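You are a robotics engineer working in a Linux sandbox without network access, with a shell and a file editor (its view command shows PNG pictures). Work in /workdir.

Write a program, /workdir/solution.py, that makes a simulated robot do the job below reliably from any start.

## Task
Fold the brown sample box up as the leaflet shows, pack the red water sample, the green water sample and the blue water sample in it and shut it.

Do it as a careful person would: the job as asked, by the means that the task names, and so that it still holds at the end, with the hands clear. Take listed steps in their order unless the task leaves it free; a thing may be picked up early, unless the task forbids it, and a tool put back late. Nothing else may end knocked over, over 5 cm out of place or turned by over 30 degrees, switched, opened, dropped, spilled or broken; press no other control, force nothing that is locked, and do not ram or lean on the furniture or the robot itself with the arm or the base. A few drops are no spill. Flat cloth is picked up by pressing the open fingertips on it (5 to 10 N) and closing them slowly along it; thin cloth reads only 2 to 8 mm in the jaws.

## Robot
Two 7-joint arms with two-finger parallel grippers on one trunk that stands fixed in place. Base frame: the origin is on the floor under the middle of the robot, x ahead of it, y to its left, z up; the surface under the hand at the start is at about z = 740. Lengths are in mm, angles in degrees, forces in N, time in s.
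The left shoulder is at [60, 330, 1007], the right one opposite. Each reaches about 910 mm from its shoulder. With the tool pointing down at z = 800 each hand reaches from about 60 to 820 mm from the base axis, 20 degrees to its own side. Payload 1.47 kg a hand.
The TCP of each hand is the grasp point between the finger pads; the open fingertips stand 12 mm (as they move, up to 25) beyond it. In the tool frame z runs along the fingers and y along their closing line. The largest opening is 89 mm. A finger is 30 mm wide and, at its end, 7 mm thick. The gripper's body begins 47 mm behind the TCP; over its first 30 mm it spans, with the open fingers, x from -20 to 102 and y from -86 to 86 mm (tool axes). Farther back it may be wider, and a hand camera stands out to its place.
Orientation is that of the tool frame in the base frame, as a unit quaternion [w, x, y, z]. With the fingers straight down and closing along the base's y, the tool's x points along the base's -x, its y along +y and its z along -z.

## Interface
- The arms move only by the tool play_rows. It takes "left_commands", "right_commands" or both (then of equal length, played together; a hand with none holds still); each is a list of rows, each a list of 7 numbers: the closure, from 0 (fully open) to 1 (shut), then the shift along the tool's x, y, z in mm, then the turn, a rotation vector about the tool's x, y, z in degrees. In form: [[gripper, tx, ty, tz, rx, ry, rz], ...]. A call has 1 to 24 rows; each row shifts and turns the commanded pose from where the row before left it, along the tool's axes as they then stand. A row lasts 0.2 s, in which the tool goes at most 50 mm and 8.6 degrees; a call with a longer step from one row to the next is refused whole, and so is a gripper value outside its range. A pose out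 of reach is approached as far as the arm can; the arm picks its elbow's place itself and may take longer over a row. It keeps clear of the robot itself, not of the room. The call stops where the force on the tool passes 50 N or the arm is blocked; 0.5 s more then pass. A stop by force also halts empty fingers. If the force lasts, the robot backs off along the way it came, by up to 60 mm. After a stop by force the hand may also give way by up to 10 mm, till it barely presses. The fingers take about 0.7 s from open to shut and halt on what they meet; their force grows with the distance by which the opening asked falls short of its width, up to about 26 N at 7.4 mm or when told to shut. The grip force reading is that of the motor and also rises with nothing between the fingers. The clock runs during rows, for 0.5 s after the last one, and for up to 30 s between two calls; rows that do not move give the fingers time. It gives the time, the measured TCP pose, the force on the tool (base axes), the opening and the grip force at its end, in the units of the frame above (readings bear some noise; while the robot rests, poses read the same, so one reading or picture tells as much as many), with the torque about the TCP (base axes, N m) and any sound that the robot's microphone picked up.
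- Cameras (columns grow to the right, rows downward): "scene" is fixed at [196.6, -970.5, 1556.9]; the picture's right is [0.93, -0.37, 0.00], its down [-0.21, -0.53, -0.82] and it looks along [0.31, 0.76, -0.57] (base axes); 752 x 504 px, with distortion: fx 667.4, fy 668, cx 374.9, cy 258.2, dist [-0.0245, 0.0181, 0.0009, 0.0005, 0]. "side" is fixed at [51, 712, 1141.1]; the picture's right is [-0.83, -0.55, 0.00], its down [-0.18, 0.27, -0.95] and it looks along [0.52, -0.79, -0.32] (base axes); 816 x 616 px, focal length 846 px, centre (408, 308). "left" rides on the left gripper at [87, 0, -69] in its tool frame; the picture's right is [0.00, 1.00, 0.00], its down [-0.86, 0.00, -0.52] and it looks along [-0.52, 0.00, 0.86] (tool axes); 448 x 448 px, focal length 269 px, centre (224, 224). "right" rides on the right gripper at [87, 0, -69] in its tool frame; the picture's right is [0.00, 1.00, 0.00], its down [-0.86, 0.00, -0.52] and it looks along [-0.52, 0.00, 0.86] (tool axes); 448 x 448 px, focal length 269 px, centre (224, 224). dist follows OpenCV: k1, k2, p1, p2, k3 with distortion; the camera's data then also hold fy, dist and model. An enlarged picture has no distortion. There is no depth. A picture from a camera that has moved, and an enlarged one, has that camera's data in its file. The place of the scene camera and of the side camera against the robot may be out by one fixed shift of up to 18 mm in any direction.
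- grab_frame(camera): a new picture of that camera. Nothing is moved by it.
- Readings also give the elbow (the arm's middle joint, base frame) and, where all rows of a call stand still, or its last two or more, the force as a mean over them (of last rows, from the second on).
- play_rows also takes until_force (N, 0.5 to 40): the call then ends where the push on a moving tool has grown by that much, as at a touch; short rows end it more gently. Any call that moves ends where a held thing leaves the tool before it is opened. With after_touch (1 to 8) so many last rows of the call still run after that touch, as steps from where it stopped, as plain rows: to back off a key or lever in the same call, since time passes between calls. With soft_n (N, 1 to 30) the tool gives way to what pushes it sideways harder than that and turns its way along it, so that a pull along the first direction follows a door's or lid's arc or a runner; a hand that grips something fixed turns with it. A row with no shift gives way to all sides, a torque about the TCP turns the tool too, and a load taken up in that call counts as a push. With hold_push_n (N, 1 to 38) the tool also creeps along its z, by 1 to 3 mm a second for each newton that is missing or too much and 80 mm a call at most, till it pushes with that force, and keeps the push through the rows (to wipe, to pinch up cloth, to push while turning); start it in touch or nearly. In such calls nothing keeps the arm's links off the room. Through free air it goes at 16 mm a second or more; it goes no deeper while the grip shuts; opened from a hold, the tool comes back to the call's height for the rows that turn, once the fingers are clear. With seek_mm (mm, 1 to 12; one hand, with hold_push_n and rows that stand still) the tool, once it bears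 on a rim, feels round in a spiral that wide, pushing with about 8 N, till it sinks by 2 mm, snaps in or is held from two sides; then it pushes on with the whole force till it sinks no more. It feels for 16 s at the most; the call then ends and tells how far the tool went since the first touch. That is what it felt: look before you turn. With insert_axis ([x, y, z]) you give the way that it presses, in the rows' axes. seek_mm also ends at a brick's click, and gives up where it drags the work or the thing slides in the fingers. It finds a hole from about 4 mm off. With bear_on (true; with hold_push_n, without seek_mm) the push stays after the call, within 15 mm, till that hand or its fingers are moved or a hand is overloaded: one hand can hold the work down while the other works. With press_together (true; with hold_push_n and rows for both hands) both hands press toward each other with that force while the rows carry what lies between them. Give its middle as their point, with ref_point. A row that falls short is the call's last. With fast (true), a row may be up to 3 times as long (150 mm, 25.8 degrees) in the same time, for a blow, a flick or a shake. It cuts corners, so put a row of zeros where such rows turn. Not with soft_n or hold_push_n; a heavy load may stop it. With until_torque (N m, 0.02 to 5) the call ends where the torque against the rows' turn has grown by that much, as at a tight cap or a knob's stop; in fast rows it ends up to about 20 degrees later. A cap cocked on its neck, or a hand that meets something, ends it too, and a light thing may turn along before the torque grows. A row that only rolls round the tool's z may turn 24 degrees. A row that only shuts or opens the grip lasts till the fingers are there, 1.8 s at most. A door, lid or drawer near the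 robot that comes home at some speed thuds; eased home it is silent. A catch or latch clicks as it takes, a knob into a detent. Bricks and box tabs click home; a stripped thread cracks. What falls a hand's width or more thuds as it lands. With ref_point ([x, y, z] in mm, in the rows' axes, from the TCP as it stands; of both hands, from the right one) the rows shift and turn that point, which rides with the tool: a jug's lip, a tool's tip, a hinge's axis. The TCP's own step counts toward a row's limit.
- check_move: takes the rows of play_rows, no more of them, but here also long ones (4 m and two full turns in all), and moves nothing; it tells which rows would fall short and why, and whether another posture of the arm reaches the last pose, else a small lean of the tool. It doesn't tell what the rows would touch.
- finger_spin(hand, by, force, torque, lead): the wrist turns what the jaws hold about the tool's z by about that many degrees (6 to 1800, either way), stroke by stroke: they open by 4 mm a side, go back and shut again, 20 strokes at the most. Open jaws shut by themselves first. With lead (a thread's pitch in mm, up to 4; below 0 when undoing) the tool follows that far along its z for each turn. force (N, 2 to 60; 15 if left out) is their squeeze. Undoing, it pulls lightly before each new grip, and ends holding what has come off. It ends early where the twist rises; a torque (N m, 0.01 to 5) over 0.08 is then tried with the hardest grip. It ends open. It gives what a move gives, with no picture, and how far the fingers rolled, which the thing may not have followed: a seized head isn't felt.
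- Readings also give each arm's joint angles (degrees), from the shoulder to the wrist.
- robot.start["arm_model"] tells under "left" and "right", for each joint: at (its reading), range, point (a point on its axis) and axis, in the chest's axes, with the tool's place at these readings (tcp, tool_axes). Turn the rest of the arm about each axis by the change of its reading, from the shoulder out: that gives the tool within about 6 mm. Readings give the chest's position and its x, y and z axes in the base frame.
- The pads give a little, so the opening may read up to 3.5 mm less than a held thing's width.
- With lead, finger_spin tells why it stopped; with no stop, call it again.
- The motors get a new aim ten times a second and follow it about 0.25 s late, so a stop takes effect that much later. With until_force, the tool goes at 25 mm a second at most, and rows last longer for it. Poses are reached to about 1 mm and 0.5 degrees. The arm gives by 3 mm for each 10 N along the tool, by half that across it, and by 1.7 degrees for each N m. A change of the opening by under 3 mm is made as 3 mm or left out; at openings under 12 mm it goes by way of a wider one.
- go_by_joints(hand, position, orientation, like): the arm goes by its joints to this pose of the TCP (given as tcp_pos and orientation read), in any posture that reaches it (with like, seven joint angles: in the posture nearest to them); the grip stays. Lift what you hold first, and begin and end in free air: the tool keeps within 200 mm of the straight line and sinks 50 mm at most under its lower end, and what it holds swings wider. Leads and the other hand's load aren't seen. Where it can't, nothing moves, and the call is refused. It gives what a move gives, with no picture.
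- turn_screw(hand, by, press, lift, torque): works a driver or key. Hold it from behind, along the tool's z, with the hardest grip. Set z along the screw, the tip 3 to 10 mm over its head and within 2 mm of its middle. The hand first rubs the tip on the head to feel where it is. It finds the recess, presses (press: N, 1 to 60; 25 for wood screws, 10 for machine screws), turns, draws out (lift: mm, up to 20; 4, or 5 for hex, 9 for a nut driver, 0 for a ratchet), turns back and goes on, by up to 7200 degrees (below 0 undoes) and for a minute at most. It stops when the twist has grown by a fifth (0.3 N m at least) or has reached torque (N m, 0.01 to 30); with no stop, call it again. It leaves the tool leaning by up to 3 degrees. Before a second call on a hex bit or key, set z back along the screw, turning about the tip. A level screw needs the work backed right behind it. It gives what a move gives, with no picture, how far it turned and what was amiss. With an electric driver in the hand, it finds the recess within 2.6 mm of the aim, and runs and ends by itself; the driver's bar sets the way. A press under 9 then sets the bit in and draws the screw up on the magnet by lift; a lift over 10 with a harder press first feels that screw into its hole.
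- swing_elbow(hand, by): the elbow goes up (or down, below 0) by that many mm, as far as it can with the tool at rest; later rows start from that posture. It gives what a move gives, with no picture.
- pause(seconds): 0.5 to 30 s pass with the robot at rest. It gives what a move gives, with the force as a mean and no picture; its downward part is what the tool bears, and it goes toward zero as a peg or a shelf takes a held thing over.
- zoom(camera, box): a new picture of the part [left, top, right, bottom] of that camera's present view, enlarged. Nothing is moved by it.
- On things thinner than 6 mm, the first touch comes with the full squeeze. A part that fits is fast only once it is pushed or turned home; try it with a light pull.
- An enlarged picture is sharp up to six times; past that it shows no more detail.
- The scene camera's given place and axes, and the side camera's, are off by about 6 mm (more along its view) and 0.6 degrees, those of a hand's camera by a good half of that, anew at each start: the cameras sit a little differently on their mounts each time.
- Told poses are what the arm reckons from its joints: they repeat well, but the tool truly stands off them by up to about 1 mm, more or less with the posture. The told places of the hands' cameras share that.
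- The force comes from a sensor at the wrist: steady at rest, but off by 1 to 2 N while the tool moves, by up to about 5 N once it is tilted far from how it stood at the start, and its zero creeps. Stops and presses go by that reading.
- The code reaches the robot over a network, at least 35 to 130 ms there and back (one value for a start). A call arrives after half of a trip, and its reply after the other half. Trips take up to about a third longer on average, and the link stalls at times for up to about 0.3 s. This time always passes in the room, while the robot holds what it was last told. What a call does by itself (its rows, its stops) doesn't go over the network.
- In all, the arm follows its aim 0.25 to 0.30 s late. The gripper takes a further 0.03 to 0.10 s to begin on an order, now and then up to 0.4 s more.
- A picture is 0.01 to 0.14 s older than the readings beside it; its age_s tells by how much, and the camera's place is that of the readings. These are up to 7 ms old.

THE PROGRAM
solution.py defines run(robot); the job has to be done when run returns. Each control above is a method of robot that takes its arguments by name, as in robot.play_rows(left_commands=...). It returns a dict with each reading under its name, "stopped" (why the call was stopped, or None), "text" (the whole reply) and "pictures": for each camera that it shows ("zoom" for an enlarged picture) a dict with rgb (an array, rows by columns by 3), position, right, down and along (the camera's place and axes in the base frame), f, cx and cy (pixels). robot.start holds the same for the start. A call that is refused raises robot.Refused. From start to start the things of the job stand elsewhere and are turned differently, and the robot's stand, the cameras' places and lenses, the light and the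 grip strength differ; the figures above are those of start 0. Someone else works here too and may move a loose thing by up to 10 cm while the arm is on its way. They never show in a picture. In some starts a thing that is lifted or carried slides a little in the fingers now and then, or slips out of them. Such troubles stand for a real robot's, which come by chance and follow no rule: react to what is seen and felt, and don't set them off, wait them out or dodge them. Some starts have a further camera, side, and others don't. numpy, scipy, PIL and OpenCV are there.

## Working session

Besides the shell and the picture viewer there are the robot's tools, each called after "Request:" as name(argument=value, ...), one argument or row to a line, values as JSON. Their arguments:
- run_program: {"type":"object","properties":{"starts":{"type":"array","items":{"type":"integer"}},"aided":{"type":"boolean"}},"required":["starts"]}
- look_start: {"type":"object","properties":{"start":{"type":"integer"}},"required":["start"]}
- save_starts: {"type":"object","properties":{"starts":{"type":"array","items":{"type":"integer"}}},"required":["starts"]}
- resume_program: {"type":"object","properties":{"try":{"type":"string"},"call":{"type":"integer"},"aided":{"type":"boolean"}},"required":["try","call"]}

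Start 0 reads:
time_s: 0.0
left_tcp_pos: [436.5, 151.6, 1021.5]
left_orientation: [-0.001, 0.0, 1.0, -0.001]
left_ft_force: [0.0, 0.0, 0.0]
left_wrist_torque: [0.0, 0.0, 0.0]
left_grip_width: 88.7
left_gripper_force: 0.1
left_joint angles: [39.9, -12.1, -13.3, 120.4, -2.8, 71.5, -152.3]
left_elbow: [59.0, 347.0, 1304.1]
right_tcp_pos: [420.0, -194.5, 1047.7]
right_orientation: [0.0, 0.0, 1.0, 0.0]
right_ft_force: [0.0, 0.0, 0.0]
right_wrist_torque: [0.0, 0.0, 0.0]
right_grip_width: 88.7
right_gripper_force: 0.1
right_joint angles: [81.6, -30.6, -48.2, 121.2, -22.7, 81.1, -138.5]
right_elbow: [80.9, -454.1, 1277.0]
chest position: [0.1, -0.1, 1006.8]
chest axes: [[1.0, 0.0004, 0.0], [-0.0004, 1.0, 0.0], [0.0, 0.0, 1.0]]
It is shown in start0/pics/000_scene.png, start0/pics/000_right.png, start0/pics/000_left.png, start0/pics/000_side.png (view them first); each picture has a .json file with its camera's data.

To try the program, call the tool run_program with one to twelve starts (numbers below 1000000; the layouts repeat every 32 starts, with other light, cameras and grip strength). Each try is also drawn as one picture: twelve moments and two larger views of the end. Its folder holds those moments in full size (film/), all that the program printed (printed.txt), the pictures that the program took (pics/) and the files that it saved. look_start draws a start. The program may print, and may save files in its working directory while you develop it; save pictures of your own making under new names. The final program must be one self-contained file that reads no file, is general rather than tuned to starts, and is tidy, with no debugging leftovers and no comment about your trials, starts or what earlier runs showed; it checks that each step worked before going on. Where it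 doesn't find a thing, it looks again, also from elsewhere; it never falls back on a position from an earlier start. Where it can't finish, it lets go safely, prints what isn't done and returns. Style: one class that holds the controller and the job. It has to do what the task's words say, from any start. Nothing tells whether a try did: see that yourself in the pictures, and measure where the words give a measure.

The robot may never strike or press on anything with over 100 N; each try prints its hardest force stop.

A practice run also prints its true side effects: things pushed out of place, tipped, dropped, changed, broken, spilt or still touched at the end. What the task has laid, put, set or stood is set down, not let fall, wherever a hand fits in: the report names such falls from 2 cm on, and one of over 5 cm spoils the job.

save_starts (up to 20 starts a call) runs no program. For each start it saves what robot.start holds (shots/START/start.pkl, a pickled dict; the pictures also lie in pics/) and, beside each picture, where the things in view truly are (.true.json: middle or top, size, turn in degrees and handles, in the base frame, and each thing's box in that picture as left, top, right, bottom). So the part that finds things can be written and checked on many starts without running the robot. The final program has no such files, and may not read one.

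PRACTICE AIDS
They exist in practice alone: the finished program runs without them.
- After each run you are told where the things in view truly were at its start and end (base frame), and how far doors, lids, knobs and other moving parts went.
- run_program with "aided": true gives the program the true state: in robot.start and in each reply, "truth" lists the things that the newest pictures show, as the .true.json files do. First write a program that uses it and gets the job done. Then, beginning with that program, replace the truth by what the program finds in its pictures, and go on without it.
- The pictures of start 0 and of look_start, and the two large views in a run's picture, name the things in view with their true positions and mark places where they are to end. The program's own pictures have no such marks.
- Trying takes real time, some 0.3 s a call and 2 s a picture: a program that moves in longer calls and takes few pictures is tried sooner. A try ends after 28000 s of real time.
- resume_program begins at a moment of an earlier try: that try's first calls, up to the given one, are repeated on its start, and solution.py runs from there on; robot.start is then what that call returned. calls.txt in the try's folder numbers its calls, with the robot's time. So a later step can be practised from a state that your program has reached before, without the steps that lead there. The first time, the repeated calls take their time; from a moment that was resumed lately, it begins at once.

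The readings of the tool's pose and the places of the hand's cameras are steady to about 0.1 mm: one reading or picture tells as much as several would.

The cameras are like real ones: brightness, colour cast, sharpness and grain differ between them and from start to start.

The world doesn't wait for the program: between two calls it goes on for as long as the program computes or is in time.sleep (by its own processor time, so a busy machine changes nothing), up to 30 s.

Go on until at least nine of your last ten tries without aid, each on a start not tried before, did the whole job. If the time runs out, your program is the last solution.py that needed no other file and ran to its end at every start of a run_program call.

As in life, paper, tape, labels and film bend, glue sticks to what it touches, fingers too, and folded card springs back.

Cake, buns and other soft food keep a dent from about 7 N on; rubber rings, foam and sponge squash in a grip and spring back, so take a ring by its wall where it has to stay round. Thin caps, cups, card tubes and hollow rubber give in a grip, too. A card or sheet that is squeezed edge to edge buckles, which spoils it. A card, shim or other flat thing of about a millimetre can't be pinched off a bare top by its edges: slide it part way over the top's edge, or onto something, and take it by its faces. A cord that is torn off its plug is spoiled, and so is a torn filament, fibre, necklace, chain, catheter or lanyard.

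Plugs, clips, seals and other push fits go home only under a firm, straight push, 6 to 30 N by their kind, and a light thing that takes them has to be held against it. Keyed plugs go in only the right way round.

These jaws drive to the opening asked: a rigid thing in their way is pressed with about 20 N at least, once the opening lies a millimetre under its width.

```bash
cd /workdir; ls -laR . | head -50; cat start0/pics/*.json; nproc; python3 --version
```

```text
.:
total 16
drwxr-xr-x  4 agent agent 4096 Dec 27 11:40 .
drwxr-xr-x 22 root  root  4096 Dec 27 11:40 ..
drwxr-xr-x  2 agent agent 4096 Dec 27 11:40 pics
drwxr-xr-x  3 agent agent 4096 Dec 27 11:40 start0

./pics:
total 8
drwxr-xr-x 2 agent agent 4096 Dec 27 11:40 .
drwxr-xr-x 4 agent agent 4096 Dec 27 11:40 ..

./start0:
total 12
drwxr-xr-x 3 agent agent 4096 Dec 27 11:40 .
drwxr-xr-x 4 agent agent 4096 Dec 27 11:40 ..
drwxr-xr-x 2 agent agent 4096 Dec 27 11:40 pics

./start0/pics:
total 1820
drwxr-xr-x 2 agent agent   4096 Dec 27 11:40 .
drwxr-xr-x 3 agent agent   4096 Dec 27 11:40 ..
-rw-r--r-- 1 agent agent    194 Jan  1  1970 000_left.json
-rw-r--r-- 1 agent agent 278501 Jan  1  1970 000_left.png
-rw-r--r-- 1 agent agent    194 Jan  1  1970 000_right.json
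-rw-r--r-- 1 agent agent 302787 Jan  1  1970 000_right.png
-rw-r--r-- 1 agent agent    275 Jan  1  1970 000_scene.json
-rw-r--r-- 1 agent agent 593206 Jan  1  1970 000_scene.png
-rw-r--r-- 1 agent agent    195 Jan  1  1970 000_side.json
-rw-r--r-- 1 agent agent 660764 Jan  1  1970 000_side.png
{"position": [350.2, 152.5, 1091.2], "right": [0.0011, 1.0, 0.0005], "down": [0.8574, -0.0011, 0.5146], "along": [0.5146, -0.0002, -0.8574], "f": 268.8, "cx": 224.0, "cy": 224.0, "age_s": 0.025}{"position": [333.6, -194.1, 1117.2], "right": [0.0003, 1.0, 0.0015], "down": [0.8564, -0.0011, 0.5163], "along": [0.5163, 0.0011, -0.8564], "f": 268.8, "cx": 224.0, "cy": 224.0, "age_s": 0.033}{"position": [196.6, -970.5, 1556.9], "right": [0.9273, -0.3742, 0.0], "down": [-0.2144, -0.5313, -0.8196], "along": [0.3067, 0.7601, -0.5729], "f": 667.4, "cx": 374.9, "cy": 258.2, "fy": 668.0, "dist": [-0.0245, 0.0181, 0.0009, 0.0005, 0], "model": "radial", "age_s": 0.034}{"position": [51.0, 712.0, 1141.1], "right": [-0.8326, -0.5539, 0.0], "down": [-0.1779, 0.2675, -0.947], "along": [0.5246, -0.7884, -0.3212], "f": 846.2, "cx": 408.0, "cy": 308.0, "age_s": 0.018}2
Python 3.13.15
```

View /workdir/start0/pics/000_scene.png

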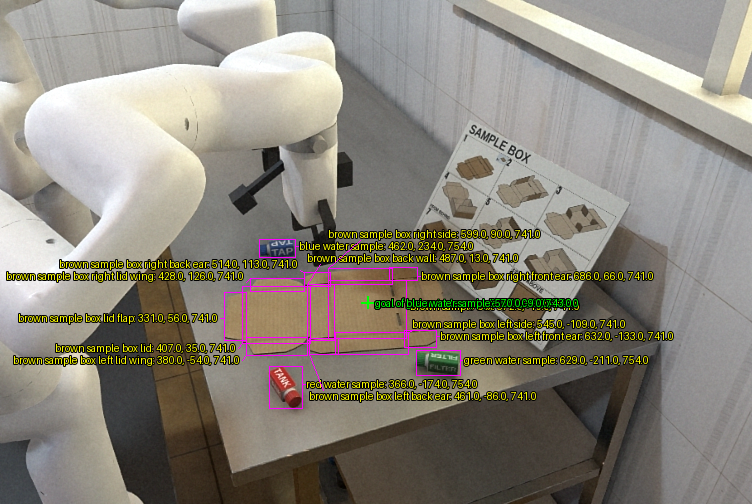

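View /workdir/start0/pics/000_right.png

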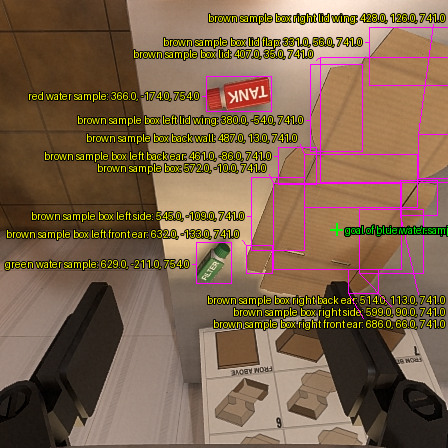

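View /workdir/start0/pics/000_left.png

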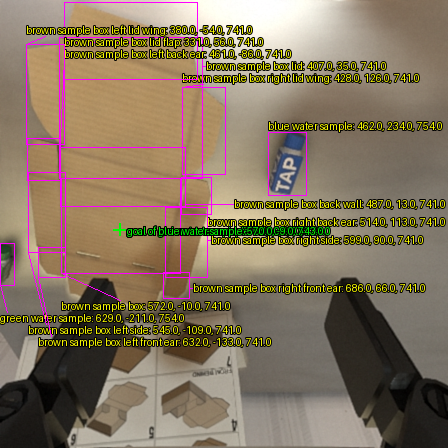

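View /workdir/start0/pics/000_side.png

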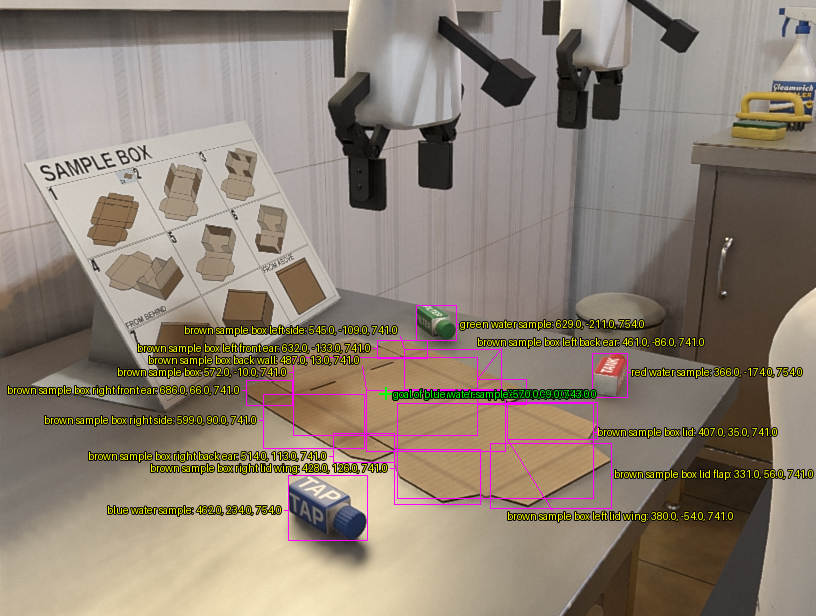

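Request:
save_starts(
  starts=[0,1,2,3,4,5,6,7,8,9,10,11,12,13,14,15],
)

```text
shots/0: start.pkl, pics/000_scene.true.json, pics/000_right.true.json, pics/000_left.true.json, pics/000_side.true.json
shots/1: start.pkl, pics/000_scene.true.json, pics/000_right.true.json, pics/000_left.true.json, pics/000_side.true.json
shots/2: start.pkl, pics/000_scene.true.json, pics/000_right.true.json, pics/000_left.true.json, pics/000_side.true.json
shots/3: start.pkl, pics/000_scene.true.json, pics/000_right.true.json, pics/000_left.true.json, pics/000_side.true.json
shots/4: start.pkl, pics/000_scene.true.json, pics/000_right.true.json, pics/000_left.true.json, pics/000_side.true.json
shots/5: start.pkl, pics/000_scene.true.json, pics/000_right.true.json, pics/000_left.true.json, pics/000_side.true.json
shots/6: start.pkl, pics/000_scene.true.json, pics/000_right.true.json, pics/000_left.true.json, pics/000_side.true.json
shots/7: start.pkl, pics/000_scene.true.json, pics/000_right.true.json, pics/000_left.true.json, pics/000_side.true.json
shots/8: start.pkl, pics/000_scene.true.json, pics/000_right.true.json, pics/000_left.true.json, pics/000_side.true.json
shots/9: start.pkl, pics/000_scene.true.json, pics/000_right.true.json, pics/000_left.true.json, pics/000_side.true.json
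shots/10: start.pkl, pics/000_scene.true.json, pics/000_right.true.json, pics/000_left.true.json, pics/000_side.true.json
shots/11: start.pkl, pics/000_scene.true.json, pics/000_right.true.json, pics/000_left.true.json, pics/000_side.true.json
shots/12: start.pkl, pics/000_scene.true.json, pics/000_right.true.json, pics/000_left.true.json, pics/000_side.true.json
shots/13: start.pkl, pics/000_scene.true.json, pics/000_right.true.json, pics/000_left.true.json, pics/000_side.true.json
shots/14: start.pkl, pics/000_scene.true.json, pics/000_right.true.json, pics/000_left.true.json, pics/000_side.true.json
shots/15: start.pkl, pics/000_scene.true.json, pics/000_right.true.json, pics/000_left.true.json, pics/000_side.true.json
```

Request:
save_starts(
  starts=[16,17,18,19,20,21,22,23,24,25,26,27,28,29,30,31],
)

```text
shots/16: start.pkl, pics/000_scene.true.json, pics/000_right.true.json, pics/000_left.true.json, pics/000_side.true.json
shots/17: start.pkl, pics/000_scene.true.json, pics/000_right.true.json, pics/000_left.true.json, pics/000_side.true.json
shots/18: start.pkl, pics/000_scene.true.json, pics/000_right.true.json, pics/000_left.true.json, pics/000_side.true.json
shots/19: start.pkl, pics/000_scene.true.json, pics/000_right.true.json, pics/000_left.true.json, pics/000_side.true.json
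shots/20: start.pkl, pics/000_scene.true.json, pics/000_right.true.json, pics/000_left.true.json, pics/000_side.true.json
shots/21: start.pkl, pics/000_scene.true.json, pics/000_right.true.json, pics/000_left.true.json, pics/000_side.true.json
shots/22: start.pkl, pics/000_scene.true.json, pics/000_right.true.json, pics/000_left.true.json, pics/000_side.true.json
shots/23: start.pkl, pics/000_scene.true.json, pics/000_right.true.json, pics/000_left.true.json, pics/000_side.true.json
shots/24: start.pkl, pics/000_scene.true.json, pics/000_right.true.json, pics/000_left.true.json, pics/000_side.true.json
shots/25: start.pkl, pics/000_scene.true.json, pics/000_right.true.json, pics/000_left.true.json, pics/000_side.true.json
shots/26: start.pkl, pics/000_scene.true.json, pics/000_right.true.json, pics/000_left.true.json, pics/000_side.true.json
shots/27: start.pkl, pics/000_scene.true.json, pics/000_right.true.json, pics/000_left.true.json, pics/000_side.true.json
shots/28: start.pkl, pics/000_scene.true.json, pics/000_right.true.json, pics/000_left.true.json, pics/000_side.true.json
shots/29: start.pkl, pics/000_scene.true.json, pics/000_right.true.json, pics/000_left.true.json, pics/000_side.true.json
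shots/30: start.pkl, pics/000_scene.true.json, pics/000_right.true.json, pics/000_left.true.json, pics/000_side.true.json
shots/31: start.pkl, pics/000_scene.true.json, pics/000_right.true.json, pics/000_left.true.json, pics/000_side.true.json
```

```bash
cd /workdir; ls -R shots/0; cat shots/0/pics/000_scene.true.json; python3 -c "
import pickle
d=pickle.load(open('shots/0/start.pkl','rb'))
for k,v in d.items():
    if k!='pictures': print(k,':',v)
print({k:list(v) for k,v in d['pictures'].items()})
"; pip list 2>/dev/null
```

```text
shots/0:
pics
start.pkl

shots/0/pics:
000_left.json
000_left.png
000_left.true.json
000_right.json
000_right.png
000_right.true.json
000_scene.json
000_scene.png
000_scene.true.json
000_side.json
000_side.png
000_side.true.json
{"time_s": 0.0, "things": [{"name": "brown sample box", "centre": [572.0, -10.0, 741.0], "size": [163.0, 133.0, 3.0], "yaw": 75.0, "tilt": 0, "foot_top_z": [740.0, 743.0], "box": [328, 280, 406, 338]}, {"name": "red water sample", "centre": [366.0, -174.0, 754.0], "size": [75.0, 28.0, 28.0], "yaw": -80.0, "tilt": 0, "foot_top_z": [740.0, 768.0], "box": [269, 366, 302, 408]}, {"name": "brown sample box inside", "top": [570.0, -9.0, 743.0], "size": [136.0, 96.0], "yaw": 75.0}, {"name": "green water sample", "centre": [629.0, -211.0, 754.0], "size": [75.0, 28.0, 28.0], "yaw": 148.0, "tilt": 0, "foot_top_z": [740.0, 768.0], "box": [416, 350, 460, 375]}, {"name": "blue water sample", "centre": [462.0, 234.0, 754.0], "size": [75.0, 28.0, 28.0], "yaw": 169.0, "tilt": 0, "foot_top_z": [740.0, 768.0], "box": [259, 239, 295, 257]}, {"name": "brown sample box right lid wing", "centre": [428.0, 126.0, 741.0], "handles": [[422.0, 139.0, 741.0]], "moves": "turns", "axis": [0.97, -0.26, 0.0], "pivot": [427.0, 109.0, 741.0], "now":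 0.0, "shut_open": [90.0, 0.0], "box": [250, 278, 304, 291]}, {"name": "brown sample box right back ear", "centre": [514.0, 113.0, 741.0], "handles": [[496.0, 113.0, 741.0]], "moves": "turns", "axis": [0.26, 0.97, 0.0], "pivot": [538.0, 107.0, 741.0], "now": 0.0, "shut_open": [90.0, 0.0], "box": [304, 272, 330, 286]}, {"name": "brown sample box lid", "centre": [407.0, 35.0, 741.0], "moves": "turns", "axis": [0.26, 0.97, 0.0], "pivot": [466.0, 19.0, 741.0], "now": -0.0, "shut_open": [90.0, 0.0], "box": [242, 286, 310, 343]}, {"name": "brown sample box lid flap", "centre": [331.0, 56.0, 741.0], "handles": [[321.0, 58.0, 741.0]], "moves": "turns", "axis": [0.26, 0.97, 0.0], "pivot": [348.0, 51.0, 741.0], "now": 0.0, "shut_open": [90.0, 0.0], "box": [224, 292, 246, 340]}, {"name": "brown sample box back wall", "centre": [487.0, 13.0, 741.0], "moves": "turns", "axis": [0.26, 0.97, 0.0], "pivot": [508.0, 8.0, 741.0], "now": -0.0, "shut_open": [90.0, 0.0], "box": [307, 284, 334, 340]}, {"name": "brown sample box left back ear", "centre": [461.0, -86.0, 741.0], "handles": [[445.0, -73.0, 741.0]], "moves": "turns", "axis": [0.26, 0.97, 0.0], "pivot": [484.0, -93.0, 741.0], "now": 0.0, "shut_open": [90.0, 0.0], "box": [309, 338, 338, 354]}, {"name": "brown sample box right side", "centre": [599.0, 90.0, 741.0], "moves": "turns", "axis": [0.97, -0.26, 0.0], "pivot": [593.0, 69.0, 741.0], "now": 0.0, "shut_open": [90.0, 0.0], "box": [328, 268, 392, 284]}, {"name": "brown sample box left lid wing", "centre": [380.0, -54.0, 741.0], "handles": [[368.0, -62.0, 741.0]], "moves": "turns", "axis": [-0.97, 0.26, 0.0], "pivot": [387.0, -39.0, 741.0], "now": 0.0, "shut_open": [90.0, 0.0], "box": [246, 337, 307, 355]}, {"name": "brown sample box left side", "centre": [545.0, -109.0, 741.0], "moves":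 "turns", "axis": [-0.97, 0.26, 0.0], "pivot": [551.0, -88.0, 741.0], "now": 0.0, "shut_open": [90.0, 0.0], "box": [335, 332, 408, 354]}, {"name": "brown sample box left front ear", "centre": [632.0, -133.0, 741.0], "handles": [[655.0, -129.0, 741.0]], "moves": "turns", "axis": [-0.26, -0.97, 0.0], "pivot": [606.0, -126.0, 741.0], "now": -0.0, "shut_open": [90.0, 0.0], "box": [404, 330, 436, 347]}, {"name": "brown sample box right front ear", "centre": [686.0, 66.0, 741.0], "handles": [[705.0, 57.0, 741.0]], "moves": "turns", "axis": [-0.26, -0.97, 0.0], "pivot": [660.0, 74.0, 741.0], "now": -0.0, "shut_open": [90.0, 0.0], "box": [389, 267, 417, 280]}]}stopped : None
text : time_s: 0.0
left_tcp_pos: [436.5, 151.6, 1021.5]
left_orientation: [-0.001, 0.0, 1.0, -0.001]
left_ft_force: [0.0, 0.0, 0.0]
left_wrist_torque: [0.0, 0.0, 0.0]
left_grip_width: 88.7
left_gripper_force: 0.1
left_joint angles: [39.9, -12.1, -13.3, 120.4, -2.8, 71.5, -152.3]
left_elbow: [59.0, 347.0, 1304.1]
right_tcp_pos: [420.0, -194.5, 1047.7]
right_orientation: [0.0, 0.0, 1.0, 0.0]
right_ft_force: [0.0, 0.0, 0.0]
right_wrist_torque: [0.0, 0.0, 0.0]
right_grip_width: 88.7
right_gripper_force: 0.1
right_joint angles: [81.6, -30.6, -48.2, 121.2, -22.7, 81.1, -138.5]
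right_elbow: [80.9, -454.1, 1277.0]
chest position: [0.1, -0.1, 1006.8]
chest axes: [[1.0, 0.0004, 0.0], [-0.0004, 1.0, 0.0], [0.0, 0.0, 1.0]]
time_s : 0.0
left_tcp_pos : [436.5, 151.6, 1021.5]
left_orientation : [-0.001, 0.0, 1.0, -0.001]
left_ft_force : [0.0, 0.0, 0.0]
left_wrist_torque : [0.0, 0.0, 0.0]
left_grip_width : 88.7
left_gripper_force : 0.1
left_joint angles : [39.9, -12.1, -13.3, 120.4, -2.8, 71.5, -152.3]
left_elbow : [59.0, 347.0, 1304.1]
right_tcp_pos : [420.0, -194.5, 1047.7]
right_orientation : [0.0, 0.0, 1.0, 0.0]
right_ft_force : [0.0, 0.0, 0.0]
right_wrist_torque : [0.0, 0.0, 0.0]
right_grip_width : 88.7
right_gripper_force : 0.1
right_joint angles : [81.6, -30.6, -48.2, 121.2, -22.7, 81.1, -138.5]
right_elbow : [80.9, -454.1, 1277.0]
chest position : [0.1, -0.1, 1006.8]
chest axes : [[1.0, 0.0004, 0.0], [-0.0004, 1.0, 0.0], [0.0, 0.0, 1.0]]
arm_model : {'left': {'at': [39.92, -12.1, -13.32, 120.38, -2.8, 71.47, -152.26], 'range': [[-175.0, 175.0], [-116.0, 118.0], [-175.0, 175.0], [-3.0, 181.0], [-175.0, 175.0], [-95.0, 178.0], [-175.0, 175.0]], 'point': [[60.0, 330.0, 0.0], [60.0, 330.0, 0.0], [12.9, 369.4, 286.5], [59.0, 346.6, 297.2], [369.8, 187.1, 261.5], [369.8, 187.1, 261.5], [436.8, 151.6, 164.4]], 'axis': [[0.0, 0.0, -1.0], [0.6417, 0.7669, 0.0], [0.1608, -0.1345, -0.9778], [0.4517, 0.8909, -0.0483], [-0.8384, 0.4423, 0.3185], [0.4661, 0.8848, -0.0019], [0.0016, 0.0013, 1.0]], 'slides': [False, False, False, False, False, False, False], 'tcp': [436.6, 151.4, 14.6], 'tool_axes': [[-1.0, 0.0007, 0.0016], [0.0007, 1.0, -0.0013], [-0.0016, -0.0013, -1.0]]}, 'right': {'at': [81.61, -30.64, -48.17, 121.22, -22.65, 81.07, -138.54], 'range': [[-175.0, 175.0], [-116.0, 118.0], [-175.0, 175.0], [-3.0, 181.0], [-175.0, 175.0], [-95.0, 178.0], [-175.0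, 175.0]], 'point': [[60.0, -330.0, 0.0], [60.0, -330.0, 0.0], [38.2, -477.7, 252.1], [81.3, -453.7, 269.9], [363.0, -244.7, 287.4], [363.0, -244.7, 287.4], [420.0, -194.4, 190.4]], 'axis': [[0.0, 0.0, 1.0], [-0.9893, 0.1459, 0.0], [-0.0744, -0.5042, 0.8604], [-0.5663, 0.7315, 0.3798], [0.7405, 0.6538, -0.1553], [-0.662, 0.7495, -0.0007], [0.0004, -0.0006, -1.0]], 'slides': [False, False, False, False, False, False, False], 'tcp': [420.1, -194.5, 40.6], 'tool_axes': [[-1.0, 0.0002, -0.0004], [0.0002, 1.0, -0.0006], [0.0004, -0.0006, -1.0]]}}
{'scene': ['position', 'right', 'down', 'along', 'f', 'cx', 'cy', 'fy', 'dist', 'model', 'age_s', 'rgb'], 'right': ['position', 'right', 'down', 'along', 'f', 'cx', 'cy', 'age_s', 'rgb'], 'left': ['position', 'right', 'down', 'along', 'f', 'cx', 'cy', 'age_s', 'rgb'], 'side': ['position', 'right', 'down', 'along', 'f', 'cx', 'cy', 'age_s', 'rgb']}
```

```bash
cd /workdir; python3 -c "
import json,pickle,os
for s in range(32):
    th={}
    for c in ['scene','left','right','side']:
        p=f'shots/{s}/pics/000_{c}.true.json'
        if os.path.exists(p):
            for t in json.load(open(p))['things']: th[t['name']]=t
    d=pickle.load(open(f'shots/{s}/start.pkl','rb'))
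    b=th['brown sample box']
    print(s,b['centre'],b['size'],b['yaw'],th['brown sample box inside']['size'],'lid',th['brown sample box lid']['centre'],list(d['pictures']), d['chest position'])
    print('     ',[(n[:1],t['centre'],t['yaw'],t['size']) for n,t in th.items() if 'water' in n], set(th)-set(['x']) if s==0 else len(th))
"
python3 -c "
from PIL import Image
W=Image.new('RGB',(752*3,504*4))
for i in range(12):
    W.paste(Image.open(f'shots/{i}/pics/000_scene.png').resize((752,504)),((i%3)*752,(i//3)*504))
W.save('/tmp/m.png')
"
```

```text
0 [572.0, -10.0, 741.0] [163.0, 133.0, 3.0] 75.0 [136.0, 96.0] lid [407.0, 35.0, 741.0] ['scene', 'right', 'left', 'side'] [0.1, -0.1, 1006.8]
      [('r', [366.0, -174.0, 754.0], -80.0, [75.0, 28.0, 28.0]), ('g', [629.0, -211.0, 754.0], 148.0, [75.0, 28.0, 28.0]), ('b', [462.0, 234.0, 754.0], 169.0, [75.0, 28.0, 28.0])] {'brown sample box back wall', 'brown sample box right front ear', 'brown sample box right back ear', 'brown sample box lid', 'blue water sample', 'brown sample box', 'brown sample box lid flap', 'red water sample', 'brown sample box left lid wing', 'brown sample box left front ear', 'brown sample box left back ear', 'brown sample box right side', 'green water sample', 'brown sample box inside', 'brown sample box right lid wing', 'brown sample box left side'}
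1 [582.0, -13.0, 741.0] [163.0, 133.0, 3.0] -136.0 [136.0, 96.0] lid [701.0, -137.0, 741.0] ['scene', 'right', 'left', 'side'] [0.1, -0.3, 1007.0]
      [('r', [575.0, -259.0, 754.0], 62.0, [75.0, 28.0, 28.0]), ('g', [386.0, -76.0, 754.0], -108.0, [75.0, 28.0, 28.0]), ('b', [616.0, 219.0, 754.0], 132.0, [75.0, 28.0, 28.0])] 16
2 [376.0, -26.0, 741.0] [163.0, 133.0, 3.0] -86.0 [136.0, 96.0] lid [547.0, -13.0, 741.0] ['scene', 'right', 'left', 'side'] [-0.2, -0.0, 1007.1]
      [('r', [433.0, -239.0, 754.0], 103.0, [75.0, 28.0, 28.0]), ('g', [569.0, -223.0, 754.0], -174.0, [75.0, 28.0, 28.0]), ('b', [534.0, 206.0, 754.0], -143.0, [75.0, 28.0, 28.0])] 16Traceback (most recent call last):
  File "<string>", line 11, in <module>
    print(s,b['centre'],b['size'],b['yaw'],th['brown sample box inside']['size'],'lid',th['brown sample box lid']['centre'],list(d['pictures']), d['chest position'])
                                                                                       ~~^^^^^^^^^^^^^^^^^^^^^^^^
KeyError: 'brown sample box lid'
```

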